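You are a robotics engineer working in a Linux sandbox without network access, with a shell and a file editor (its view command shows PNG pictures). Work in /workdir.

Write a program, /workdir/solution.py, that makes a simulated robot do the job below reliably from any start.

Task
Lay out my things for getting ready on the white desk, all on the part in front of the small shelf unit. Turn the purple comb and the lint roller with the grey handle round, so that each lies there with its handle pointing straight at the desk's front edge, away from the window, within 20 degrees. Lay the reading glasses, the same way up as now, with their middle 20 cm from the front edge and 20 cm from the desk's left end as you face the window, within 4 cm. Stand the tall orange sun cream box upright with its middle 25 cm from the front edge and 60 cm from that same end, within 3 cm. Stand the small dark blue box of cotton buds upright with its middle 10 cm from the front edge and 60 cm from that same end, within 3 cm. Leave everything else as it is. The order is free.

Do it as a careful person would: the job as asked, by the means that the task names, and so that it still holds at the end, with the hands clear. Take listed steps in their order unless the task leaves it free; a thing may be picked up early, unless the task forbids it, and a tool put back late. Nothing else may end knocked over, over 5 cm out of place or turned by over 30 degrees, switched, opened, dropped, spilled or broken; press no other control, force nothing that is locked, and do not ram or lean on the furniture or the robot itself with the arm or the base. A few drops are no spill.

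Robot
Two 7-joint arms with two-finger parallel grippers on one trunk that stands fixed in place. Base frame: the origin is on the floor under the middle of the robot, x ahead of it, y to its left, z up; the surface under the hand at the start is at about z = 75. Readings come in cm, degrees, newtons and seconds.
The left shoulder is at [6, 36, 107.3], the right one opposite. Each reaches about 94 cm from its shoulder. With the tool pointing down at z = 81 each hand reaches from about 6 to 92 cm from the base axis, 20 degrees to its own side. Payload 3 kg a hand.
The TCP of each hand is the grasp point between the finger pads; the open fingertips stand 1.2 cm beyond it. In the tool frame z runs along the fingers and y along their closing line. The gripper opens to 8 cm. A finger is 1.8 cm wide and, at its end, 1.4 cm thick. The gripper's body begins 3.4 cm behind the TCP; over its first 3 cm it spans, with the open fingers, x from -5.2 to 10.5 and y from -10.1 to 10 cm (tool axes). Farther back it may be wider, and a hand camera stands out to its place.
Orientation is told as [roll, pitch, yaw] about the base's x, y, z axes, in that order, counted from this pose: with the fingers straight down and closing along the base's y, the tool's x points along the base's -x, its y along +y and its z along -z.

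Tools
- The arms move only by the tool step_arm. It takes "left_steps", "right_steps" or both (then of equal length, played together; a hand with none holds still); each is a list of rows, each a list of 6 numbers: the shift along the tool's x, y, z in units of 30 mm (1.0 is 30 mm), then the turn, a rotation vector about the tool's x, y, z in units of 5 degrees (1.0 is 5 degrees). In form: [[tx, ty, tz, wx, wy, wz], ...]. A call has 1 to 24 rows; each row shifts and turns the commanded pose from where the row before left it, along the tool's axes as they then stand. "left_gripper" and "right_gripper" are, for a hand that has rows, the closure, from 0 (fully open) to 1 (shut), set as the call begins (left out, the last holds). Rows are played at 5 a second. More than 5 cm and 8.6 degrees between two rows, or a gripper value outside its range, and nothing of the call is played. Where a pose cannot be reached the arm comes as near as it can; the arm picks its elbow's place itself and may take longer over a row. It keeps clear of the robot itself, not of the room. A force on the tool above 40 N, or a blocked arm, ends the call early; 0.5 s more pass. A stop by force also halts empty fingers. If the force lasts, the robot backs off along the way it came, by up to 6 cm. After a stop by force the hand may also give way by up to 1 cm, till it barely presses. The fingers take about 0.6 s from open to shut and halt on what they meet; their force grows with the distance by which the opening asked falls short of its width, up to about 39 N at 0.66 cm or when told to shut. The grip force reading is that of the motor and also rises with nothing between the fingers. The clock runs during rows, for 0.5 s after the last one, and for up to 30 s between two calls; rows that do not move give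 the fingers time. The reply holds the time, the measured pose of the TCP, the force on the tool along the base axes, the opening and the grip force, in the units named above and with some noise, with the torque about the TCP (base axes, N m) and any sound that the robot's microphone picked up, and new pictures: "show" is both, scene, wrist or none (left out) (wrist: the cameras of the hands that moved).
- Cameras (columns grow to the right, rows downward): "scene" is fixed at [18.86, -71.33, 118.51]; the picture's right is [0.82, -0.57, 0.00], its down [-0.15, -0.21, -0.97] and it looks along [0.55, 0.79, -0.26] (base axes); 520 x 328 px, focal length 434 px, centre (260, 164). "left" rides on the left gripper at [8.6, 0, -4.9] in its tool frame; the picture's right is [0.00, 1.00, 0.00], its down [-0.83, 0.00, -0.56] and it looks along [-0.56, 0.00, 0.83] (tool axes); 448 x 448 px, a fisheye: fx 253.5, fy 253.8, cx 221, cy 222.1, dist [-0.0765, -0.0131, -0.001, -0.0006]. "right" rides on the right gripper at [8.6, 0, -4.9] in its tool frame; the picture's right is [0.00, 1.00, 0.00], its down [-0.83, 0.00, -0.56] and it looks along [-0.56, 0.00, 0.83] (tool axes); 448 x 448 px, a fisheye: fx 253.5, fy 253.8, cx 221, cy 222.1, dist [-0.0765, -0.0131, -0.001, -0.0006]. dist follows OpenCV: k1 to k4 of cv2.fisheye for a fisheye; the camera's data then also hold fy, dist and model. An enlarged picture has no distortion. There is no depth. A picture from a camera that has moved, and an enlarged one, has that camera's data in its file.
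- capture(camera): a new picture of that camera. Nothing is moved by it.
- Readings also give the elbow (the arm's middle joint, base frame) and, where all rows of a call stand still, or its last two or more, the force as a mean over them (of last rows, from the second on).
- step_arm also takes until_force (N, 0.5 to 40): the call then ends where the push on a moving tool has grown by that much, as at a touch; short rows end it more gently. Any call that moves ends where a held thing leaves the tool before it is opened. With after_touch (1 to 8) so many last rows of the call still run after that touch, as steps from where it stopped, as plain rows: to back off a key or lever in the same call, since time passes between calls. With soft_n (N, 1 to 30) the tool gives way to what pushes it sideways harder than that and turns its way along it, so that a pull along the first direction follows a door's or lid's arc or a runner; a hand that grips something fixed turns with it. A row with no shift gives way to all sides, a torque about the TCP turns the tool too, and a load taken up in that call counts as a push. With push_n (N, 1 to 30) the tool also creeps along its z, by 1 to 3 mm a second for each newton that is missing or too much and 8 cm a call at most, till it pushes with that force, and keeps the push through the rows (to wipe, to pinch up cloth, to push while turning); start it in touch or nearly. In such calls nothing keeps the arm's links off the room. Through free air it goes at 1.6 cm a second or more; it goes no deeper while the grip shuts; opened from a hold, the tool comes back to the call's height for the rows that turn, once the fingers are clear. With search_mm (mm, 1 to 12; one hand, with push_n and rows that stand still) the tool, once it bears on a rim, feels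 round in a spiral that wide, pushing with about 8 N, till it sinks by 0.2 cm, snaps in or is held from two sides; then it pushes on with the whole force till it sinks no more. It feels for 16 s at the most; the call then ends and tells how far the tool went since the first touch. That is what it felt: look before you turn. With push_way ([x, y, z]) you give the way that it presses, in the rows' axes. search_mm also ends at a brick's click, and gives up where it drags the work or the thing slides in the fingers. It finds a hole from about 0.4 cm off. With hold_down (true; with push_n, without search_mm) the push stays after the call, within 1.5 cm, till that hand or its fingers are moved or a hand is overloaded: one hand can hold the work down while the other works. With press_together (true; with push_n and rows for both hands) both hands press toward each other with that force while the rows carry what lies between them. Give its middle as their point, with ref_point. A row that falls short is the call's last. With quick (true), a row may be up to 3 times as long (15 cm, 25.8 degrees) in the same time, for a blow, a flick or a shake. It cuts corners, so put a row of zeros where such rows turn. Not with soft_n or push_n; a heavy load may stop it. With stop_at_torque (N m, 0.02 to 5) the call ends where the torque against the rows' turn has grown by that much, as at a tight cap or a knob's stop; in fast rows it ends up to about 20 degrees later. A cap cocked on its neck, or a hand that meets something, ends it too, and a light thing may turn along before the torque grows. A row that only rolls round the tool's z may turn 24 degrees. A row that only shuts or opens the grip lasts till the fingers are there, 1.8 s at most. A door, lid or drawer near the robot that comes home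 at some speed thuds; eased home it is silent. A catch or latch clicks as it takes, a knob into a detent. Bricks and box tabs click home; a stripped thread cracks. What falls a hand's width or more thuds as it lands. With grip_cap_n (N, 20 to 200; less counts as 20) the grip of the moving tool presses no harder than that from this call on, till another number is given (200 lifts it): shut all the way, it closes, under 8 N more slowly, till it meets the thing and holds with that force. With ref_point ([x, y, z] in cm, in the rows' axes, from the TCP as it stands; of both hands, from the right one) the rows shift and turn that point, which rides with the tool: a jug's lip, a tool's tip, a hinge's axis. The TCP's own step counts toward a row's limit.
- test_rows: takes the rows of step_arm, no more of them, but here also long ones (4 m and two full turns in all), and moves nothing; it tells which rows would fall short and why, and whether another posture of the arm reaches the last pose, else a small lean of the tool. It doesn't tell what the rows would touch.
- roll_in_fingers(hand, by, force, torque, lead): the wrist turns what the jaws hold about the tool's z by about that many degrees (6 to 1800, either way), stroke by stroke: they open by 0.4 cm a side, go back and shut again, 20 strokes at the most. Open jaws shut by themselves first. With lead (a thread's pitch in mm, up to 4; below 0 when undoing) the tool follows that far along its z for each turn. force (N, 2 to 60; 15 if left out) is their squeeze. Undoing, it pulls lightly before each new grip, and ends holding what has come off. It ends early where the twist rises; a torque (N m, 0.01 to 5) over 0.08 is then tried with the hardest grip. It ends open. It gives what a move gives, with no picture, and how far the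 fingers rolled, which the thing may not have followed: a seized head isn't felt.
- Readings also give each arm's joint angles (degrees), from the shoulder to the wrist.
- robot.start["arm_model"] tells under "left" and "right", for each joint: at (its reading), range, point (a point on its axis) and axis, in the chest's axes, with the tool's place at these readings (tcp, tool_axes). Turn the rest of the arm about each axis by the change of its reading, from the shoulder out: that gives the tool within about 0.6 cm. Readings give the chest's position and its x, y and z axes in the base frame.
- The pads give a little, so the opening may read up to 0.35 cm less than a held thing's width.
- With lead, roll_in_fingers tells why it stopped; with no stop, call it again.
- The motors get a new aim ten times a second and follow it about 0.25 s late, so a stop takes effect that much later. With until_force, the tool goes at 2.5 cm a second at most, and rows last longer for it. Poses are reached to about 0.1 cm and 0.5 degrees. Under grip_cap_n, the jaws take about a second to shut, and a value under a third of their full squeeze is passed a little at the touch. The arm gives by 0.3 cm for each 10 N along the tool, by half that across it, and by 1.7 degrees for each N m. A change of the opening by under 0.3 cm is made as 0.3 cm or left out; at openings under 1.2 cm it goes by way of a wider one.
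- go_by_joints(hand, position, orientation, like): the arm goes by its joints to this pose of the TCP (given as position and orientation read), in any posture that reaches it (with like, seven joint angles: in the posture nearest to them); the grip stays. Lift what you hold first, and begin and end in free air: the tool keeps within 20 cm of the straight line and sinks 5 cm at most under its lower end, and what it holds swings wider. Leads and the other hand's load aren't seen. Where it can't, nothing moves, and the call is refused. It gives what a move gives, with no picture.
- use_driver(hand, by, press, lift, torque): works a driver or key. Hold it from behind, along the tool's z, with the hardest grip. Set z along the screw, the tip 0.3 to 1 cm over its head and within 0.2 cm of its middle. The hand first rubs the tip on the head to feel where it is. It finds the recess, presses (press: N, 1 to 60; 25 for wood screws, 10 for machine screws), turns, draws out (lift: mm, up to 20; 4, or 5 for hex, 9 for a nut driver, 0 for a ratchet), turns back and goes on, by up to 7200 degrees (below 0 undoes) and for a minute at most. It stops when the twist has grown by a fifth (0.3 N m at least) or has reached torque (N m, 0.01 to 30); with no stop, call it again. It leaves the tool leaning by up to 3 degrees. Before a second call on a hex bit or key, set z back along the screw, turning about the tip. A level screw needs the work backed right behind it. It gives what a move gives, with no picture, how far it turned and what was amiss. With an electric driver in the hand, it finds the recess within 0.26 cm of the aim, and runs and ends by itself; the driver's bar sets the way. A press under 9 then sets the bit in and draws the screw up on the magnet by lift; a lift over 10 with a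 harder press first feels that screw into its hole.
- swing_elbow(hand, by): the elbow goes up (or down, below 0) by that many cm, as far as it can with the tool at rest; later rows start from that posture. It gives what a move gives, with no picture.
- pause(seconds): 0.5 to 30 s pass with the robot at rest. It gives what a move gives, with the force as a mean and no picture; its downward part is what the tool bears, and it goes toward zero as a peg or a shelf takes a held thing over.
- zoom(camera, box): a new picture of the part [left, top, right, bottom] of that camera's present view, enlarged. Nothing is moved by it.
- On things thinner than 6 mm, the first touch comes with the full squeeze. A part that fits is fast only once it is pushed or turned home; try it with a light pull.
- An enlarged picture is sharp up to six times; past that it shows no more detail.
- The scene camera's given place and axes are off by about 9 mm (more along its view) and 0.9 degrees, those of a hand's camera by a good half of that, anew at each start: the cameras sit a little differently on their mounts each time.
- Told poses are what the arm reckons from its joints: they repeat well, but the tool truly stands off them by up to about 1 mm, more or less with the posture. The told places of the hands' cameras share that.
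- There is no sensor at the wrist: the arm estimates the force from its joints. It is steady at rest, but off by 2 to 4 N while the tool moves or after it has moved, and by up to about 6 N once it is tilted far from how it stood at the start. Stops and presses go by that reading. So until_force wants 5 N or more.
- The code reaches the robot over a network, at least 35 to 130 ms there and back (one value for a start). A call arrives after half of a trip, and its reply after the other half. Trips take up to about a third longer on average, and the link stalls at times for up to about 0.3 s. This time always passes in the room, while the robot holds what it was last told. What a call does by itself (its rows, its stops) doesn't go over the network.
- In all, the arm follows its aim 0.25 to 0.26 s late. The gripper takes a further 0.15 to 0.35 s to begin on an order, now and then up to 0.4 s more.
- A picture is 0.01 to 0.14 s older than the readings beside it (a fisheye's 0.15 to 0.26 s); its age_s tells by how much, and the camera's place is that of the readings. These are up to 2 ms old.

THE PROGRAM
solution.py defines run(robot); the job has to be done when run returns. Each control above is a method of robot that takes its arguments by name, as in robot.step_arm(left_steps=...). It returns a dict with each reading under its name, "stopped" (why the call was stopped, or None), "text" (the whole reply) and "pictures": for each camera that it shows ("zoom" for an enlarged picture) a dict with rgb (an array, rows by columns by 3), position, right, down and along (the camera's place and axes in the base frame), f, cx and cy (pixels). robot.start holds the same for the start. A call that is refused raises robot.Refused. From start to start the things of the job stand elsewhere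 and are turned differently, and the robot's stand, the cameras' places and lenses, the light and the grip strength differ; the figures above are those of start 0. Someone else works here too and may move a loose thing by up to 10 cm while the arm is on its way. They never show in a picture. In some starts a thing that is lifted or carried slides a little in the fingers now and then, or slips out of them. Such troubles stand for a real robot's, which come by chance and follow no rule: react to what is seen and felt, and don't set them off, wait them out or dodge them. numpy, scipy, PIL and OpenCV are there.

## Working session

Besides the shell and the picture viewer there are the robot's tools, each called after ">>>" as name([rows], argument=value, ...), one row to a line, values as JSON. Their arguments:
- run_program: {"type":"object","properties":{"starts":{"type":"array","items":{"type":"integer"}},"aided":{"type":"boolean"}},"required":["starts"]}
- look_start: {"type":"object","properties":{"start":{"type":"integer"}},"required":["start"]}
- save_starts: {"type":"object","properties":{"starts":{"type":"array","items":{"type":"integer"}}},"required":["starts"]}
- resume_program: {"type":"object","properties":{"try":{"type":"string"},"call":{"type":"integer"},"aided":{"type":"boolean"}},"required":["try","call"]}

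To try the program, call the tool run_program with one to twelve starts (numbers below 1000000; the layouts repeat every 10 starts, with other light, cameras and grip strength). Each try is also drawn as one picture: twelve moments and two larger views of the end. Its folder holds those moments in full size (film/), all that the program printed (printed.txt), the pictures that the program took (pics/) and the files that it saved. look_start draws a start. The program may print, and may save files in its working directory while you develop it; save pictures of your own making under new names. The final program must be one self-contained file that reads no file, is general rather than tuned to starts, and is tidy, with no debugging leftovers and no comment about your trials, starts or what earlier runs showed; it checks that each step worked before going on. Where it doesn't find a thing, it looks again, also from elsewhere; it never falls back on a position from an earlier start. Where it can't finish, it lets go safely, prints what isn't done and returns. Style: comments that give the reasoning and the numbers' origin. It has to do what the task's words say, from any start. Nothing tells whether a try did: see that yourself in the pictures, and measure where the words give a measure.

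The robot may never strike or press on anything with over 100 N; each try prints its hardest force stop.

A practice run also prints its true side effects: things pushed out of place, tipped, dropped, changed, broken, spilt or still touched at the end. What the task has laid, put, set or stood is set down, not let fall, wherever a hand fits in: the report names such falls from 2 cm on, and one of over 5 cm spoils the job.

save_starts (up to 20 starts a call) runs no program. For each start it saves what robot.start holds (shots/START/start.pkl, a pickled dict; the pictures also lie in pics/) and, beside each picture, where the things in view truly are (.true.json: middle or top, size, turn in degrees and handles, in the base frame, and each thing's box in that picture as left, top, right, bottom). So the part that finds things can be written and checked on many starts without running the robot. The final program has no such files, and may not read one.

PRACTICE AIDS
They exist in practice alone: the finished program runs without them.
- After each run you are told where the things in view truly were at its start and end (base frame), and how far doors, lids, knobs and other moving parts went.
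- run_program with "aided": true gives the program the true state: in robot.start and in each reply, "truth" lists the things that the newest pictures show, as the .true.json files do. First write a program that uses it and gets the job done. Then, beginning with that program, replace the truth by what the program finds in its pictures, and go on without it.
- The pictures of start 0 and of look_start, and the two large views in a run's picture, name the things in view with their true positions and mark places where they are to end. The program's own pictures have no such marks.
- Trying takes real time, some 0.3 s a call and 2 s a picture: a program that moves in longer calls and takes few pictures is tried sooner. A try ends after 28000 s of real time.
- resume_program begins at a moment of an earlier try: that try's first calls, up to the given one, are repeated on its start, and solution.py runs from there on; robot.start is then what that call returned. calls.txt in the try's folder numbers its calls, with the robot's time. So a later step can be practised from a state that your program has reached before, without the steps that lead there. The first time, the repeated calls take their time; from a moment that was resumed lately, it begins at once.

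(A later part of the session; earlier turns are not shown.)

```bash
cd /workdir && cat src/30_room.py src/40_view.py src/55_shapes.py
```

```text
# ----------------------------------------------------------------------------
# The desk and the room round it.  Desk measures: u from the front edge toward
# the window, v from the left end toward the right.
# ----------------------------------------------------------------------------

DESK_Z = 75.0
DESK_WIDTH = 78.5   # of the front edge, up to the side table; the shelf unit is as wide
SIDE_TABLE = 27.0   # how far the side table juts out beyond that edge
SHELF_FRONT = 31.0  # the shelf unit and what stands on it begin here

# The furniture as blocks (u, v and z spans), triangulated from pictures and rounded outward.
DESK_TOP = [((0, 52), (0, 220), (0, DESK_Z)), ((-SIDE_TABLE, 0), (DESK_WIDTH, 220), (0, DESK_Z))]
SHELF_UNIT = [
    ((SHELF_FRONT + 2, 52), (0, DESK_WIDTH + 1), (DESK_Z, 90)),  # lower level
    ((SHELF_FRONT, 52), (0, DESK_WIDTH + 1), (89, 95)),          # board and tray
    ((SHELF_FRONT - 0.5, 52), (24, 36), (89, 102.5)),            # chest of drawers
    ((34, 52), (0, 23), (95, 105)), ((34, 52), (55, DESK_WIDTH + 1), (95, 105)),  # walls of the bays
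    ((35, 52), (36, 55), (95, 100.5)), ((41, 52), (23, 55), (95, 106.5)),         # small things, back row
    ((34, 46), (0, 13), (105, 110)), ((42, 52), (34, 42), (106, 109.5)),          # pens, lotion bottle
]
SURROUNDINGS = [
    ((50, 90), (-60, 220), (0, 250)),      # window
    ((20, 90), (-120, -20), (0, 250)), ((34, 90), (-20, -1), (0, 250)),  # wall left of the desk
    ((15, 52), (95, 220), (DESK_Z, 115)),  # things on the side table
]


class Desk:
    """The desk's front left corner and the direction of the window, in the base frame."""

    def __init__(self, corner, azimuth):
        self.azimuth = azimuth
        self.frame = pose((corner[0], corner[1], 0), turn(Z, azimuth))
        self.inward, self.rightward = self.frame[:3, 0], -self.frame[:3, 1]

    def at(self, u, v, z=DESK_Z):
        return place(self.frame, np.stack(np.broadcast_arrays(u, np.negative(v), z), -1))

    def measures(self, points):
        """(u, v, z) of base frame points."""
        return place(inverse(self.frame), points) * (1, -1, 1)

    def blocks(self, spans):
        return [(pose(self.at(*np.mean(span, 1)), self.frame[:3, :3]), np.ptp(span, axis=1)) for span in spans]


# The robot's own stand and the columns under its shoulders (base frame).
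OWN_STAND = [(pose((0, 0, 37)), (36, 110, 76)), (pose((6, 36, 95)), (20, 20, 42)), (pose((6, -36, 95)), (20, 20, 42))]


class Mover:
    """Moves the arms through free air, clear of the furniture, the things and each other."""

    SAFE_GAP = 2.5

    def __init__(self, arms):
        self.arms, self.desk, self.things = arms, None, []

    def other(self, arm):
        return next(each for each in self.arms if each is not arm)

    def obstacles(self, but=None):
        if self.desk is None:  # nothing is known yet: keep above the height of any furniture
            return [(pose((120, 0, 55)), (190, 400, 110))]
        spans = DESK_TOP + SURROUNDINGS + SHELF_UNIT
        return self.desk.blocks(spans) + [block for thing in self.things if thing is not but
                                          for block in thing.blocks()]

    def gaps(self, arm, joints, but=None, hand=True, other_arm=True):
        """The arm's smallest gap to anything, for each posture."""
        upper, fore, tool = arm.shape(joints)
        outer = np.concatenate([fore, tool], 1)
        gap = np.minimum(clearance(np.concatenate([upper, outer if hand else fore], 1), self.obstacles(but)),
                         clearance(outer, OWN_STAND))
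        pairs = [(tool, upper)]
        if other_arm:
            partner = self.other(arm)
            theirs = np.concatenate(partner.shape(partner.joints), 1)
            theirs = theirs[:, theirs[0, :, 3] > 1.5] + (0, 0, 0, 3)  # the large balls, grown to cover the rest
            pairs.append((np.concatenate([upper, outer], 1), theirs))
        for first, second in pairs:
            gap = np.minimum(gap, ball_gaps(first, second))
        return gap

    def hides(self, arm, camera, target):
        """Whether the arm is between a camera and what lies round its target."""
        sight = np.linspace((*camera, 3), (*target, 0.4 * np.linalg.norm(target - camera)), 6)
        return ball_gaps(np.concatenate(arm.shape(arm.joints), 1), sight[None])[0] < 0

    def shortened(self, arm, way, but):
        """As few of a way's postures as keep the hand within 1.5 cm of it, and no nearer to anything."""
        way, kept, first = np.array([arm.joints, *way]), [], 0
        points = arm.forward(way)[0][:, :3, 3]
        need = min(1.5, self.gaps(arm, way, but, other_arm=False).min()) - 0.3
        for last in range(2, len(way) + 1):
            if last < len(way):
                short = np.linspace(way[first], way[last], 3 * (last - first) + 1)
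                passed = arm.forward(short)[0][:, :3, 3]
                off = np.linalg.norm(points[first:last, None] - passed, axis=-1).min(1).max()
                if (off < 1.5 and np.abs(way[last] - way[first]).max() < np.radians(70)
                        and self.gaps(arm, short, but, other_arm=False).min() > need):
                    continue
            first = last - 1
            kept.append(way[first])
        return kept

    def route(self, arm, goal):
        """A free way in joint space: straight, or by way of one or two postures tried at random."""
        start = arm.joints
        need = min(self.SAFE_GAP, self.gaps(arm, np.array([start, goal])).min() - 0.3)

        def free(first, second):
            count = 2 + int(np.abs(second - first).max() / 0.05)
            way = np.linspace(first, second, count)
            return all(self.gaps(arm, part).min() >= need for part in (way[2::5], way) if len(part))

        if free(start, goal):
            return [goal]
        rng = np.random.default_rng(2)
        from_start, to_goal = [], []
        for spread in (0.2, 0.35, 0.5, 0.7, 0.9):
            vias = start + rng.uniform(0, 1, (60, 1)) * (goal - start) + rng.normal(0, spread, (60, 7))
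            vias = vias[arm.spare(vias) > 8]
            vias = vias[self.gaps(arm, vias) > need + 2]
            for via in sorted(vias, key=lambda via: np.linalg.norm(via - start) + np.linalg.norm(via - goal))[:20]:
                first, second = free(start, via), free(via, goal)
                if first and second:
                    return [via, goal]
                from_start += [via] * first
                to_goal += [via] * second
            for first, second in itertools.product(from_start[-5:], to_goal[-5:]):
                if free(first, second):
                    return [first, second, goal]
        return None

    def travel(self, arm, goal):
        """Take the arm to a posture; the other arm withdraws first if it is in the way."""
        busy = bool(len(self.other(arm).load))
        way = self.route(arm, goal) if busy or self.gaps(arm, goal, hand=False)[0] > 0 else None
        if way is None and not busy:
            self.park(self.other(arm))
            way = self.route(arm, goal)
        if way is None:
            raise NoWay(f"no free way for the {arm.side} arm")
        self.go_along(arm, way)

    @staticmethod
    def go_along(arm, way):
        for posture in way:
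            # In hops of up to 70 degrees the robot's own way stays on the one that was checked.
            count = int(np.ceil(np.abs(posture - arm.joints).max() / np.radians(70) - 0.02))
            for part in np.linspace(arm.joints, posture, count + 1)[1:]:
                arm.hop(part)

    def park(self, arm):
        """Fold the arm back on its own side, the hand above all that stands on the desk."""
        outward = np.sign(arm.shoulder[1])
        target = pose(arm.shoulder + (32, 8 * outward, 16), TOOL_DOWN)
        if apart(arm.tool, target)[0] < 2:
            return
        goal = arm.solve(target, np.radians([-10, -45, 0, 135, 0, 90, -10]), rounds=30)[0][0]
        way = self.route(arm, goal)
        if way is None:
            raise NoWay(f"no free way back for the {arm.side} arm")
        self.go_along(arm, way)

    def take_up(self, options):
        """Bring a hand to the first of the (arm, tool pose) options that it reaches freely."""
        for arm, target in options:
            if clearance(place_balls(target, hand_balls(arm.opening)), self.obstacles()) < self.SAFE_GAP:
                continue
            joints = arm.postures(target, 16)
            if len(joints):
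                joints = joints[(arm.spare(joints) > 6) & (self.gaps(arm, joints, other_arm=False) > 2)]
            if len(joints):
                try:
                    self.travel(arm, min(joints, key=lambda posture: np.linalg.norm(posture - arm.joints)))
                    return arm
                except NoWay:
                    pass
        return None


# ----------------------------------------------------------------------------
# Pictures.
# ----------------------------------------------------------------------------

class View:
    """A picture with its camera.  Pixel coordinates are whole at pixel middles."""

    def __init__(self, picture, arm=None):
        self.rgb = np.ascontiguousarray(picture["rgb"])
        axes = np.column_stack([picture["right"], picture["down"], picture["along"]])
        self.frame = pose(picture["position"], Rotation.from_matrix(axes).as_matrix())
        self.focal = np.array([picture["f"], picture.get("fy", picture["f"])])
        self.centre = np.array([picture["cx"], picture["cy"]]) - 0.5
        self.lens = np.asarray(picture["dist"]) if picture.get("model") == "fisheye" else None
        self.free = np.ones(self.rgb.shape[:2], np.uint8)  # where the own hand hides nothing
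        self.cues = {}
        if arm is not None:
            self.tool, self.opening = arm.tool, arm.opening
            if arm.camera_shift is not None:
                self.frame = shifted(self.frame, self.tool[:3, :3] @ arm.camera_shift)
            self.mask_hand(0.15 if arm.camera_shift is not None else 0.9)

    @property
    def origin(self):
        return self.frame[:3, 3]

    def project(self, points):
        """Pixels of base frame points; far outside the picture for those behind the camera."""
        local = (np.asarray(points, float) - self.origin) @ self.frame[:3, :3]
        across, depth = local[..., :2], local[..., 2:]
        if self.lens is None:
            flat = np.where(depth > 0.1, across / np.maximum(depth, 0.1), 30.0)
        else:
            radius = np.linalg.norm(across, axis=-1, keepdims=True) + 1e-9
            angle = np.arctan2(radius, depth)
            bent = angle * (1 + sum(k * angle ** (2 * i + 2) for i, k in enumerate(self.lens)))
            flat = np.where(angle < 1.2, across * bent / radius, 30.0)
        return flat * self.focal + self.centre

    def rays(self, pixels):
        """Directions in the base frame through pixels."""
        flat = (np.asarray(pixels, float) - self.centre) / self.focal
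        if self.lens is not None:
            bent = np.linalg.norm(flat, axis=-1, keepdims=True) + 1e-9
            angle = bent
            for _ in range(8):
                angle = np.minimum(bent / (1 + sum(k * angle ** (2 * i + 2) for i, k in enumerate(self.lens))), 1.4)
            flat = flat * np.tan(angle) / bent
        return unit(np.concatenate([flat, np.ones_like(flat[..., :1])], -1)) @ self.frame[:3, :3].T

    def mask_hand(self, slack):
        """Strike out the hand's body, its fingers and the fisheye's black corners."""
        rows, columns = self.free.shape
        rays = self.rays(np.stack(np.meshgrid(np.arange(columns), np.arange(rows)), -1))
        in_tool = rays @ self.tool[:3, :3]
        self.free[np.arctan2(-in_tool[..., 0], in_tool[..., 2]) > np.radians(73)] = 0  # the body begins at 77
        if self.lens is not None:
            self.free[rays @ self.frame[:3, 2] < np.cos(np.radians(56))] = 0
        for side in (-1, 1):
            inner = self.opening / 2 - slack
            across = (-FINGER_WIDTH / 2 - slack, FINGER_WIDTH / 2 + slack)
            # The pad with its shell, then the link that slants outward from it: (y, y, z) at both ends.
            for ends in (((0, 1.5, FINGERTIP + slack), (0, 1.6, -0.4 - slack)), ((0.8, 1.6, -0.4), (0.5, 3.5, -3.4))):
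                part = np.vstack([grid(across, side * (inner + np.array([near, far + 2 * slack])), (z,))
                                  for near, far, z in ends])
                outline = self.project(place(self.tool, part)).round().astype(np.int32)
                cv2.fillConvexPoly(self.free, cv2.convexHull(outline), 0)

    def cue(self, name):
        """An image of one property; shares of colour and logarithms do not change with the light."""
        if name not in self.cues:
            red, green, blue = cv2.split(cv2.GaussianBlur(self.rgb.astype(np.float32), (0, 0), 0.8))
            whole = red + green + blue + 30  # the 30 keeps down the grain of dark parts
            self.cues[name] = {
                "lightness": lambda: np.log(whole),
                "purple": lambda: (np.minimum(red, blue) - green) / whole,
                "blue": lambda: np.minimum(blue - np.maximum(red, green), 2 * (green - red) + 0.2 * whole) / whole,
                "orange": lambda: np.minimum(green - blue, 2 * (red - green) + 0.15 * whole) / whole,
            }[name]()
        return self.cues[name]

    def sees(self, points):
        return lookup(self.free, self.project(points), cv2.INTER_NEAREST) > 0

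    def sample(self, image, points):
        return lookup(image, self.project(points))


def lookup(image, pixels, method=cv2.INTER_LINEAR):
    """An image's values at pixels (..., 2); zero outside."""
    flat = pixels.reshape(-1, 2).astype(np.float32)
    padded = np.zeros((-(-len(flat) // 1024) * 1024, 2), np.float32)  # remap wants a picture-like map
    padded[:len(flat)] = flat
    values = cv2.remap(image, padded.reshape(-1, 1024, 2), None, method)
    return values.reshape((-1,) + image.shape[2:])[:len(flat)].reshape(pixels.shape[:-1] + image.shape[2:])


def tool_looking(camera, target, roll):
    """The tool pose with its camera at a place, looking at a target.

    The fingers lie to the side of the picture that faces `roll`, a direction.
    """
    along = unit(np.asarray(target) - camera)
    right = unit(np.cross(roll, along))
    return pose(camera, np.column_stack([right, np.cross(along, right), along])) @ inverse(CAMERA_MOUNT)


# ----------------------------------------------------------------------------
# What the things look like, each in its own frame; the measures were taken from
# enlarged pictures.  Every function gives the evidence for a stack of poses.
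# ----------------------------------------------------------------------------

COARSE = 0.8  # the gap for choosing among seeds, which lie 1.3 cm and 10 degrees apart

# Anticlockwise: teeth, neck, handle and back.
COMB_OUTLINE = edges_along([(x, y, 0) for x, y in (
    (-7.0, -1.1), (0.35, -1.1), (0.35, 0.3), (1.8, -0.08), (6.8, -0.08), (6.8, 1.17), (-7.0, 1.2), (-7.0, -1.1))], 0.7)


def comb_evidence(view, poses, gap):
    """Purple inside the outline and not outside."""
    left, right, seen = probe(view, "purple", poses, COMB_OUTLINE, min(gap, 0.7))
    face = np.sign(eye_in(view, poses)[..., 2])  # seen from beneath, the outline runs clockwise
    across = 1 + np.abs(COMB_OUTLINE[1, :, 1])   # the few edges across it fix its place lengthwise
    return evidence(np.tanh(face * (left - right) / 0.05), seen, across)


ROLL_RADIUS, ROLL_ENDS = 2.55, (-10.95, -0.95)
ROLLER_HANDLE = np.array([(0.3, 1.15), (2.0, 1.15), (6.5, 1.45), (8.0, 1.45), (10.0, 1.3)]).T  # x and radius
ROLLER_TIP = 11.0


def roller_evidence(view, poses, gap):
    """The outline of a body of revolution that is plain along its length.

    On the whole the roll is lighter and the handle darker than the desk, which
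    guides the coarse search.  In the hand's shadow an edge may be of either sign,
    so the fine fit takes any step, less the soft slope that goes on beyond the gap.
    """
    toward = unit(eye_in(view, poses) * (0, 1, 1))
    beside = np.cross(toward, X)

    def probes(along, radius, angles, crosswise, parts):
        angles = np.radians(np.broadcast_to(angles, np.shape(along)))[:, None]
        outward = np.cos(angles) * toward + np.sin(angles) * beside
        points = along[:, None] * X + np.reshape(radius, (-1, 1)) * outward
        tangents = np.cross(X, outward) if crosswise else X + 0 * outward
        return probe(view, "lightness", poses, (points, tangents), gap, parts)

    def edge(sign, *where):
        left, right, far_left, far_right, seen = probes(*where, (1, -1, 2, -2))
        step = left - right
        if gap > COARSE - 0.1:
            step = np.tanh(np.sign(sign) * step / 0.12)
            return evidence(np.maximum(step, -0.4 * step), seen, abs(sign))
        if gap < 0.4:
            step = 1.6 * (2 * step - (far_left - far_right))
        steady = ndimage.uniform_filter1d(np.tanh(step / 0.12), 4)  # grain has no steady sign
        return evidence(np.abs(steady), seen, abs(sign))

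    def grain(along, radius):
        shade, seen = probes(along, radius, 0, False, (0,))
        return evidence(np.abs(np.diff(shade, 2)), seen[:, 2:] & seen[:, 1:-1] & seen[:, :-2])

    roll, handle = np.linspace(-10.0, -1.9, 7), np.linspace(0.3, 9.8, 9)
    of_roll, of_handle = 0, edge(2, np.array([ROLLER_TIP]), 0.0, 0, True)
    for side, end in zip((1, -1), ROLL_ENDS):
        of_roll += edge(side, np.full(7, end), ROLL_RADIUS, np.linspace(-65, 65, 7), True)
        of_roll += edge(-side, roll, ROLL_RADIUS, 90 * side, False)
        of_handle += edge(side, handle, np.interp(handle, *ROLLER_HANDLE), 90 * side, False)
    rough, count, _ = grain(roll, ROLL_RADIUS) + grain(handle[2:-1], 1.3)  # the handle has a hole at its end
    total = of_roll + of_handle
    total[0] /= 1 + (rough / (count + 1e-6) / 0.2) ** 2
    total[0] *= np.minimum(1, 0.5 + of_handle[1] / of_handle[2])  # the roll alone does not tell which way it points
    return total


def glasses_wires():
    """Middle lines of rims, bridge and folded temples; the lenses face -y."""
    rim = [(0.7, 0.4), (1.1, 1.05), (2.0, 1.32), (4.4, 1.32), (5.3, 1.05), (5.7, 0.4)]
    rim += [(x, -z) for x, z in rim[::-1]] + rim[:1]
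    half = [[(x, 0.08 * x - 0.97, z) for x, z in rim], [(0, -0.95, 0.93), (0.8, -0.9, 0.6)],
            [(5.6, -0.5, 0.87), (6.3, 0.1, 0.88), (-3.0, 0.68, 0.35), (-5.45, 0.92, -1.3)]]
    return np.concatenate([edges_along(np.multiply(line, (side, 1, 1)), 0.8) for side in (1, -1) for line in half], 1)


GLASSES_WIRES = glasses_wires()
WIRE_RADIUS = 0.18


def glasses_evidence(view, poses, gap):
    """A dark wire with something lighter on both sides; a coarse gap lets the wire be a little off."""
    across = np.linspace(-0.5, 0.5, 1 + 2 * int(gap / 0.3) + 2)[1:-1] * 2 * gap / (gap + WIRE_RADIUS)
    left, right, *middle, seen = probe(view, "lightness", poses, GLASSES_WIRES, gap + WIRE_RADIUS, (1, -1, *across))
    wire = np.min(middle, 0)
    return evidence((np.tanh((left - wire) / 0.25) + np.tanh((right - wire) / 0.25)) / 2, seen)


def box_edges(size):
    """Edge points, their directions, and the normals of the faces to their left and right."""
    size = size - 0.1  # the edges are rounded
    rows = []
    for first, second, one, two in itertools.product(range(3), range(3), (1, -1), (1, -1)):
        if first < second:
            left, right = one * np.eye(3)[first], two * np.eye(3)[second]
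            along = np.cross(left, right)
            count = int(np.abs(along) @ size / 1.5) + 3
            rows += [(((left + right) / 2 + along * ((i + 0.5) / count - 0.5)) * size, along, left, right)
                     for i in range(count)]
    return np.swapaxes(rows, 0, 1)


def box_evidence(view, poses, gap, edges, colour, lowest):
    """The box's colour inside its outline and not outside; only what is above `lowest` counts.

    Glare bleaches single faces, so a change of shade will do for an edge as long
    as the box as a whole has the colour.
    """
    sight = eye_in(view, poses) - edges[0]
    above = poses[:, 2, :3] @ edges[0].T + poses[:, 2, 3:] > lowest
    left_shows, right_shows = (above & ((sight * normals).sum(-1) > 0) for normals in edges[2:])
    inside = 1.0 * left_shows - right_shows
    left, right, seen = probe(view, colour, poses, edges, gap)
    tint = np.where(inside, inside * (left - right), np.abs(left - right))
    coloured = sum(evidence(np.clip(side / 0.06, 0, 1), seen, shows)
                   for side, shows in ((left, left_shows), (right, right_shows)))
    left, right, _ = probe(view, "lightness", poses, edges, gap)
    edge = np.tanh(tint / 0.06 + np.abs(left - right) / np.where(inside, 0.5, 0.15))
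    share = np.minimum(1, 1.5 * coloured[0] / (coloured[1] + 1e-6))
    return evidence(edge * share[:, None], seen, np.abs(inside) + 0.6 * (left_shows & right_shows))
```

```bash
cd /workdir && cat src/60_things.py
```

```text
# ----------------------------------------------------------------------------
# The five things: how to find them, how to take them and where they belong.  A
# thing's frame sits in its middle, x along its length or width, z up as it
# should stand.
# ----------------------------------------------------------------------------

SAME = np.eye(3)
OVER = turn(X, 180)


@dataclass
class Grasp:
    held: np.ndarray       # the tool in the thing's frame, once the pads have squared the thing
    width: float           # of the thing between the pads
    opening: float         # of the fingers on the way in
    standoff: np.ndarray   # from the grasp back to where the hand takes a close look (base frame)
    cost: float = 0.0
    skew: float = 0.0      # the hand comes in turned by this much about the thing's z
    rise: float = 0.0      # straight up before the thing is free to move sideways
    in_tray: bool = False  # a tight fit worked out by hand, finer than the shelf's rough blocks

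    def tool(self, at):
        """Where the fingers shut on a thing that lies at this pose."""
        return at @ pose(self.held[:3, 3], turn(Z, self.skew) @ self.held[:3, :3])


def tip_depth(tilt):
    """How far the lowest corner of the fingertips lies under the TCP."""
    return FINGERTIP * np.cos(np.radians(tilt)) + FINGER_WIDTH / 2 * abs(np.sin(np.radians(tilt)))


class Thing:
    force = 20              # the gentlest grip there is
    spot, tolerance = None, 0.0   # (u, v) that the task names
    colour = None
    restings = (SAME,)      # the ways it can lie on a level top
    symmetries = (SAME,)    # turns that leave its outline as it is
    shelf = None            # (u span, v span, z) of the top that it stands on at first
    looks = (1.0,)          # parts of the standoff from which it is looked at on the way in
    least, sure = 0.6, 0.88  # ratings: below the first it is not seen, above the second no other fit can be better

    def __init__(self, name, size, desk):
        self.name, self.size, self.desk = name, np.array(size, float), desk
        self.hull = corners(self.size)  # the points that it can rest on
        self.pose = None      # where it is, or None if that has to be looked for
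        self.last = None      # where it was last seen or held
        self.done = False
        self.fallen = False   # it has left the fingers without being set down
        self.way_up_known = True
        self.hemmed_in = False

    # Shape

    def blocks(self, at=None):
        at = self.pose if at is None else at
        return [] if at is None else [(at, self.size)]

    def balls(self):
        """The thing as balls in its own frame, for keeping it clear while it is carried."""
        steps = [np.linspace(-side / 2, side / 2, 2 + int(side / 3)) for side in self.size]
        return balls_at(grid(*steps), 0.0)

    def on_desk(self):
        return place(self.pose, self.hull)[:, 2].min() < DESK_Z + 1.5

    def upright(self):
        return self.pose[2, 2] > 0.9

    def resting(self, u, v, axes, top=DESK_Z):
        return pose(self.desk.at(u, v, top - (self.hull @ axes[2]).min()), axes)

    # Finding

    def likely(self, view, places):
        """Which places are worth trying: those next to some of its colour."""
        near = places[:, None] + grid((-1, 0, 1), (-1, 0, 1), (0,))
        return view.sample(view.cue(self.colour), near).max(1) > 0.06

    def seeds(self, view):
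        """Stacks of poses to try: each way of lying, all over the desk and its place on the shelf."""
        tops = [((-1, SHELF_FRONT + 3), (0, DESK_WIDTH + 8), DESK_Z, 1.3, self.restings)]
        if self.shelf:
            tops.append((*self.shelf, 0.8, self.restings if self.fallen else (SAME,)))
        for us, vs, top, step, restings in tops:
            for axes in restings:
                height = self.resting(0, 0, axes, top)[2, 3]
                places = self.desk.at(*grid(np.arange(*us, step), np.arange(*vs, step), (height,)).T)
                places = places[view.sees(places) & self.likely(view, places)]
                if len(places):
                    yield spread_over(places, axes, np.arange(0, 180 if len(self.symmetries) > 1 else 360, 10))

    def rate(self, views):
        return lambda poses, gap: rating([self.evidence(view, poses, gap) for view in views], doubt=0.3)

    def find(self, views):
        """Its pose as the views show it, or None: first where it is thought to be, then anywhere."""
        rate, spread = self.rate(views), (0.8, 0.8, 0, 0, 0, 4)

        def rate_near(poses, gap):  # where a view leaves a direction open, the earlier find stands
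            return rate(poses, gap) - 0.05 * ((poses[:, :3, 3] - self.pose[:3, 3]) ** 2).sum(1)

        fits = [(0.0, None)]
        if self.pose is not None:
            found = refine(rate_near, self.pose, spread, (0.6, 0.3, 0.15))[1]
            fits.append((rate(found[None], 0.15)[0] + 0.08, found))  # most of the time nobody has moved it
        if fits[-1][0] < self.sure or self.fallen:
            for seeds in self.seeds(views[-1]):
                rough = [refine(rate, seed, spread, (0.5, 0.3), rounds=1)
                         for seed in best_seeds(rate, seeds, COARSE, 20, 1.5, 15)]
                rough.sort(key=lambda fit: -fit[0])
                fits += [refine(rate, seed, spread, (0.5, 0.3, 0.15)) for _, seed in rough[:3]]
        rated, found = max(fits, key=lambda fit: fit[0])
        return found if rated >= self.least else None

    def seen_at(self, found):
        """Take note of a find.  Of like-looking poses it is the one that its corners reach soonest."""
        if found is not None:
            if self.last is not None:
                tips = corners(self.size)
                found = min((found @ pose(axes=axes) for axes in self.symmetries), key=lambda each: np.linalg.norm(
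                    place(each, tips) - place(self.last, tips), axis=1).sum())
                if self.on_desk_before() and abs(found[2, 2] - self.last[2, 2]) > 0.5:
                    self.lose_track()
            self.last = found
        self.pose = found

    def on_desk_before(self):
        return self.last[2, 3] < DESK_Z + 9

    def lose_track(self):
        """It has tumbled, so which way up it lies has to be seen anew."""
        self.way_up_known = False

    def read(self, view):
        """Take note of which way up it lies; an outline seen from aslant tells that by itself."""
        self.way_up_known = True

    # Where it belongs

    def miss(self):
        return np.linalg.norm(self.desk.measures(self.pose[:3, 3])[:2] - self.spot)

    def laid_out(self, others):
        # A third of the task's tolerance is left for errors in finding the desk's edges.
        return self.on_desk() and self.upright() and self.miss() < self.tolerance * 2 / 3

    def elbow_room(self):
        """Balls that comb and roller have to keep out of until this thing is laid out."""
        room = balls_at(self.desk.at(*self.spot), self.size[0] / 2 + (2.0 if self.size[0] > 10 else 3.5))
        if self.hemmed_in and self.pose is not None:
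            room = np.vstack([room, balls_at(self.pose[:3, 3], self.size.max() / 2 + 5)])
        return room

    def goals(self, others):
        """(cost, pose) at the named spot; the heading is free, square to the desk preferred."""
        square = self.desk.azimuth + 90 * np.round(wrap(heading(self.pose[:3, 0]) - self.desk.azimuth) / 90)
        return [(abs(swing) / (20 if self.upright() else 90), self.resting(*self.spot, turn(Z, square + swing)))
                for swing in (0, 20, -20, 45, -45, 65, -65, 90, -90, 180, 135, -135)]

    def stopovers(self, others):
        """(cost, pose) from where a new grasp may reach a goal: as it lies, at or near its spot, but turned."""
        places = (self.spot, (14.0, self.spot[1]), (12.0, 39.0))
        return [(rank + abs(abs(swing) - 90) / 45, self.resting(u, v, turn(Z, swing) @ self.pose[:3, :3]))
                for rank, (u, v) in enumerate(places) for swing in (90, -90, 135, -135, 45, -45, 0)]


class HandledThing(Thing):
    """Lies on the desk with its handle along +x and is to point that at the front edge."""

    lanes = ()  # v of its places, the best first; they leave the three named spots free
    looks = (1.0, 0.65)

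    def lose_track(self):
        """Either way up will do."""

    def laid_out(self, others):
        outline = self.desk.measures(place(self.pose, corners(self.size)))
        inside = (outline[:, :2] > 2.5).all() and (outline[:, :2] < (SHELF_FRONT - 1, DESK_WIDTH - 3)).all()
        aim = abs(wrap(heading(self.pose[:3, 0]) - self.desk.azimuth - 180))
        return inside and aim < 12 and self.leaves_room(self.pose, others, -1.5)

    def leaves_room(self, at, others, margin):
        """Whether the hand still gets at the things that are yet to be laid out, and at their spots."""
        wanted = [thing.elbow_room() for thing in others if not thing.done]
        return all(clearance(balls, self.blocks(at)) > margin for balls in wanted if balls is not None)

    def face(self):
        return SAME if self.upright() else OVER

    def goals(self, others):
        # u = 16 is the middle of the free strip of desk; 13.8 is for an arm at the end of its reach.
        places = [(2.0 * rank + extra, self.resting(u, v, turn(Z, self.desk.azimuth + 180) @ self.face()))
                  for rank, v in enumerate(self.lanes) for extra, u in ((0, 16.0), (1, 13.8))]
        return [(cost, at) for cost, at in places if self.leaves_room(at, others, 0.8)]

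    def stopovers(self, others):
        """Half way round, in the middle of the desk."""
        swing = wrap(self.desk.azimuth + 180 - heading(self.pose[:3, 0])) / 2
        return [(abs(v - 40) / 10, self.resting(15.0, v, turn(Z, swing) @ self.pose[:3, :3]))
                for v in (40, 28, 52, 16, 64)]

    def grasps_at(self, points, height, width, opening):
        """From above across the handle; leaning along the handle only where reach calls for it.

        `height` is that of the fingertips' lowest corner over the thing's middle.
        """
        options, face = [], self.face()
        for (rank, point), tilt, flipped in itertools.product(enumerate(points), (0, 12, -12, 22, -22), (0, 1)):
            held = pose((*point, 0) + face @ Z * (height + tip_depth(tilt)), face @ tool_axes(0, tilt, flipped))
            options.append(Grasp(held, width, opening, 13.5 * Z, 2 * rank + abs(tilt) / 2))
        return options


class Comb(HandledThing):
    colour, restings = "purple", (SAME, OVER)
    lanes = (31.0, 29.5, 33.0, 51.5, 69.0, 72.0, 8.0, 37.0, 41.0, 46.0)
    evidence = staticmethod(comb_evidence)

    def __init__(self, desk):
        super().__init__("purple comb", (14.0, 2.4, 0.4), desk)

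    def grasps(self):
        # 4 mm thin: the fingertips have to be down on the desk.
        return self.grasps_at([(2.2, 0.55), (4.5, 0.55)], 0.1 - self.size[2] / 2, 1.2, 4.0)

    def elbow_room(self):
        return None if self.pose is None else place_balls(self.grasps()[0].tool(self.pose), hand_balls(4.0))


class Roller(HandledThing):
    force = 200  # held behind its weight, it needs the full grip
    lanes = (46.0, 48.5, 43.0, 40.0, 37.0, 72.0, 34.0, 6.5)
    least, sure = 0.52, 0.78
    evidence = staticmethod(roller_evidence)

    def __init__(self, desk):
        super().__init__("lint roller", (2 * ROLLER_TIP, 2 * ROLL_RADIUS, 2 * ROLL_RADIUS), desk)

    def blocks(self, at=None):
        at = self.pose if at is None else at
        if at is None:
            return []
        return [(at @ pose((np.mean(ROLL_ENDS), 0, 0)), (np.ptp(ROLL_ENDS), *self.size[1:])),
                (at @ pose(((ROLL_ENDS[1] + ROLLER_TIP) / 2, 0, 0)), (ROLLER_TIP - ROLL_ENDS[1], 2.8, 2.8))]

    def likely(self, view, places):
        return True

    def grasps(self):
        # By the handle, close to the roll, with its axis in the groove that runs across the pads.
        options = self.grasps_at([(1.6, 0), (4.0, 0)], -0.7, 2.3, 5.5)
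        return [grasp for grasp in options if clearance(place_balls(grasp.tool(self.pose), HAND), self.blocks()) > 0.3]

    def elbow_room(self):
        return None if self.pose is None else place_balls(self.grasps()[0].tool(self.pose), hand_balls(5.5))


class Glasses(Thing):
    spot, tolerance = (20.0, 20.0), 4.0
    restings = (SAME, turn(X, 92), turn(X, -100), turn(X, -145))  # on its rims, lenses, temples or brow
    shelf = ((SHELF_FRONT - 1, 41), (23, 37), 102.45)  # the compact on the chest of drawers
    least, sure = 0.4, 0.55
    evidence = staticmethod(glasses_evidence)

    def __init__(self, desk):
        super().__init__("reading glasses", (13.0, 2.3, 2.9), desk)
        self.hull = np.vstack([GLASSES_WIRES[0] + 0.13 * way for way in (Y, -Y, Z, -Z)])

    def likely(self, view, places):
        """Next to something dark; the bridge is 1 cm off the middle."""
        across = np.arange(-1.5, 1.6, 0.3)
        near = places[:, None] + np.vstack([grid(across, (-1, 0, 1), (0,)), grid((-1, 0, 1), across, (0,))])
        shade = view.sample(view.cue("lightness"), near)
        return np.median(shade, 1) - shade.min(1) > 0.3

    def grasps(self):
        """From above.  Upright they are taken at the bridge, else by one lens, to be handed over."""
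        if self.upright():
            return self.top_grasps(0.0, (0, 180), (0, 12, -12))
        options = []
        lying = turn(Z, -heading(self.pose[:3, 0])) @ self.pose[:3, :3]
        for end, tilt, flipped in itertools.product((1, -1), (0, 10, 20), (0, 1)):
            axes = tool_axes(90 + 90 * end, tilt, flipped)  # leaning toward that end, out of the other hand's way
            point = lying @ (3.4 * end, -0.7, 0) + 0.4 * Z  # across that lens's rim
            point[2] = max(point[2], DESK_Z + 0.1 + tip_depth(tilt) - self.pose[2, 3])
            width = np.ptp(self.hull[np.abs(self.hull[:, 0] - 3.4 * end) < 0.9] @ lying[1])
            held = pose(lying.T @ point, lying.T @ axes)
            options.append(Grasp(held, width, 5.5, 11 * Z, abs(tilt - 10) / 4))
        return options

    def top_grasps(self, along, ways, skews):
        """Pinching the front against the folded temples, `along` from the bridge.

        Tilting along the frame gives reach; beyond 33 degrees the hand's body meets the frame.
        """
        options = []
        for tilt, way, skew, flipped in itertools.product((0, 12, 20, 26, 32), ways, skews, (0, 1)):
            held = pose((along, 0, self.size[2] / 2 - 1.0), tool_axes(way, tilt, flipped))
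            back = np.sin(np.radians(tilt)) * -11 * turn(Z, way) @ X + (9.5 - tilt / 9) * Z
            if tilt or not (way == ways[0] and skew):
                options.append(Grasp(held, 2.0, 5.0, self.pose[:3, :3] @ back, tilt / 5 + abs(skew) / 2, skew))
        return options

    def takeovers(self, held):
        """Grasps for the second hand: at the other lens, leaning away from the first hand."""
        end = np.sign(held[0, 3])
        options = self.top_grasps(-1.8 * end, (90 - 90 * end,), (0,))
        return [grasp for grasp in options if abs(grasp.held[0, 2]) > 0.3]

    def stopovers(self, others):
        return [(abs(v - 20) / 10, self.resting(12.0, v, turn(Z, self.desk.azimuth + swing)))
                for v in (20, 38, 56, 68) for swing in range(0, 360, 45)]


class Box(Thing):
    force, tolerance = 30, 3.0
    restings = (SAME, turn(X, 90), turn(Y, 90))
    symmetries = (SAME, OVER, turn(Y, 180), turn(Z, 180))
    shelf = ((SHELF_FRONT + 2, 45), (36, 55), 90.4)  # the floor of the tray
    TRAY_RIM = 95.0
    least, sure = 0.68, 0.88
    lettering = ()  # (half its width, z) of lines of print on the front, -y, whose mirror places are blank

    def __init__(self, name, size, spot, desk):
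        super().__init__(name, size, desk)
        self.spot, self.edges = spot, box_edges(self.size)
        self.last = self.resting(np.mean(self.shelf[0]), np.mean(self.shelf[1]), turn(Z, desk.azimuth - 90), self.shelf[2])

    def evidence(self, view, poses, gap):
        in_tray = poses[:, 2, 3:] > self.shelf[2]
        return box_evidence(view, poses, gap, self.edges, self.colour, self.TRAY_RIM * in_tray)

    def in_hand(self, view, held):
        """The pads leave it three ways to move: along the tool's x and z, and about its y."""
        def rate(tools, gap):
            return rating([box_evidence(view, tools @ inverse(held), gap, self.edges, self.colour, 0)])

        rated, tool = refine(rate, view.tool, (0.7, 0.05, 0.7, 0, 4, 0), (0.6, 0.3, 0.15), view.tool[:3, :3])
        # The fit itself may be off by 0.7 cm and 6 degrees; only what goes beyond that is a sure slide.
        slide = farness(tool, view.tool, 0.7, 6)
        if rated < self.sure or slide < 1:
            return held
        return held @ inverse(part_way(view.tool, tool, 1 - 1 / slide)) @ view.tool

    def read(self, view):
        """Tell top from foot by the print, if the view shows the front."""
        def ink(at):
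            lines = [place(at, grid(np.arange(-half, half, 0.1), (-self.size[1] / 2,), (z - 0.2, z, z + 0.2)))
                     for half, z in self.lettering]
            points = np.vstack(lines).reshape(-1, 3, 3)
            if not view.sees(points).all():
                return np.nan
            return np.median(np.abs(np.diff(view.sample(view.cue("lightness"), points[::2]), axis=0)), 0).max()

        for axes in self.symmetries:
            at = self.pose @ pose(axes=axes)
            if unit(view.origin - at[:3, 3]) @ -at[:3, 1] > 0.35:
                if ink(at) > max(0.015, 2 * ink(at @ pose(axes=turn(Y, 180)))):
                    self.pose, self.last, self.way_up_known = at, at, True
                    return

    def laid_out(self, others):
        return self.way_up_known and super().laid_out(others)

    def goals(self, others):
        if self.pose[2, 2] < -0.9:  # on its head: no one grasp turns it by half a turn
            return []
        if self.upright() and not self.way_up_known:  # turn it to bring the other faces into view
            return [(0, self.resting(*self.spot, turn(Z, swing) @ self.pose[:3, :3])) for swing in (70, -70, 110, -110)]
        return super().goals(others)

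    def stopovers(self, others):
        if abs(self.pose[2, 2]) < 0.9:
            return super().stopovers(others)
        # Flat, with its top toward the robot or to a side, from where it is easily stood up.
        return [(rank + abs(swing) / 60, self.resting(u, v, turn(Z, self.desk.azimuth - 90 + swing) @ turn(X, 90) @ face))
                for rank, (u, v) in enumerate(((14.0, 62.0), (20.0, 62.0), (10.0, 68.0), (12.0, 39.0)))
                for swing in (0, 45, -45, 90, -90) for face in (SAME, turn(Z, 180))]

    def grasps(self):
        """Off the tray; on the desk across any level side, near its top, from above or aslant."""
        if not self.on_desk() and self.upright():
            return self.tray_grasps()
        options = []
        end = OVER if self.pose[2, 2] < -0.9 else SAME  # on its head, the foot is the end to take
        for way, tilt, flipped in itertools.product((0, 90, 180, 270), (0, 25, 38, 45, 52, 90), (0, 1)):
            axes = end @ tool_axes(way, tilt, flipped)
            width = np.abs(axes[:, 1]) @ self.size
            fingers = self.pose[:3, :3] @ axes
            if abs(fingers[2, 1]) > 0.3 or fingers[2, 2] > -0.5:
                continue
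            # 2.6 cm in from the nearest corner keeps the hand's body, 3.4 cm behind the TCP, off the box.
            corner = -np.sign(axes[:, 2].round(3)) * self.size / 2
            point = corner + 2.6 * axes[:, 2] if tilt < 90 else corner + 1.2 * axes[:, 2]
            point = np.clip(point, 1.1 - self.size / 2, self.size / 2 - 1.1)
            lowest = place(self.pose, point)[2] - tip_depth(np.degrees(np.arccos(min(1, -fingers[2, 2]))))
            point += max(0.0, DESK_Z + 0.2 - lowest) * self.pose[2, :3]
            standoff = 7 * Z - 6 * fingers[:, 2]
            options.append(Grasp(pose(point, axes), width, min(FULL_OPENING, width + 2.6), standoff, width / 4))
        return options


class TallBox(Box):
    colour = "orange"
    lettering = ((1.0, 5.3), (1.3, 0.75))  # "SUN" and "SPF 30"
    looks = (1.0, 0.6)

    def __init__(self, desk):
        super().__init__("orange sun cream box", (4.2, 2.8, 14.2), (25.0, 60.0), desk)

    def tray_grasps(self):
        """By its narrow sides near the top, from the front and above, the camera on top."""
        options = []
        for cost, tilt in ((0, 50), (0.5, 55), (1.5, 60), (3, 65)):
            held = pose((0, -0.4, self.size[2] / 2 - 1.3), tool_axes(90, tilt, True))
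            standoff = -8 * self.pose[:3, :3] @ held[:3, 2]
            options.append(Grasp(held, self.size[0], 6.4, standoff, cost, rise=8.8, in_tray=True))
        return options


class WideBox(Box):
    colour = "blue"
    lettering = ((0.8, -1.9),)  # "100"
    looks = (1.0, 0.6)

    def __init__(self, desk):
        super().__init__("blue box of cotton buds", (7.2, 2.6, 7.8), (10.0, 60.0), desk)

    def tray_grasps(self):
        """By its narrow sides, level from the front: the chest beside it is taller than the box.

        The skew keeps the hand's body off the chest; it moves the fingertips to the left, hence the 0.09.
        """
        held = pose((0.09, -self.size[1] / 2 - 0.05, self.size[2] / 2 - 1.0), tool_axes(90, 86, True))
        return [Grasp(held, self.size[0], FULL_OPENING, -6 * self.pose[:3, 1], skew=6, rise=6.5, in_tray=True)]
```

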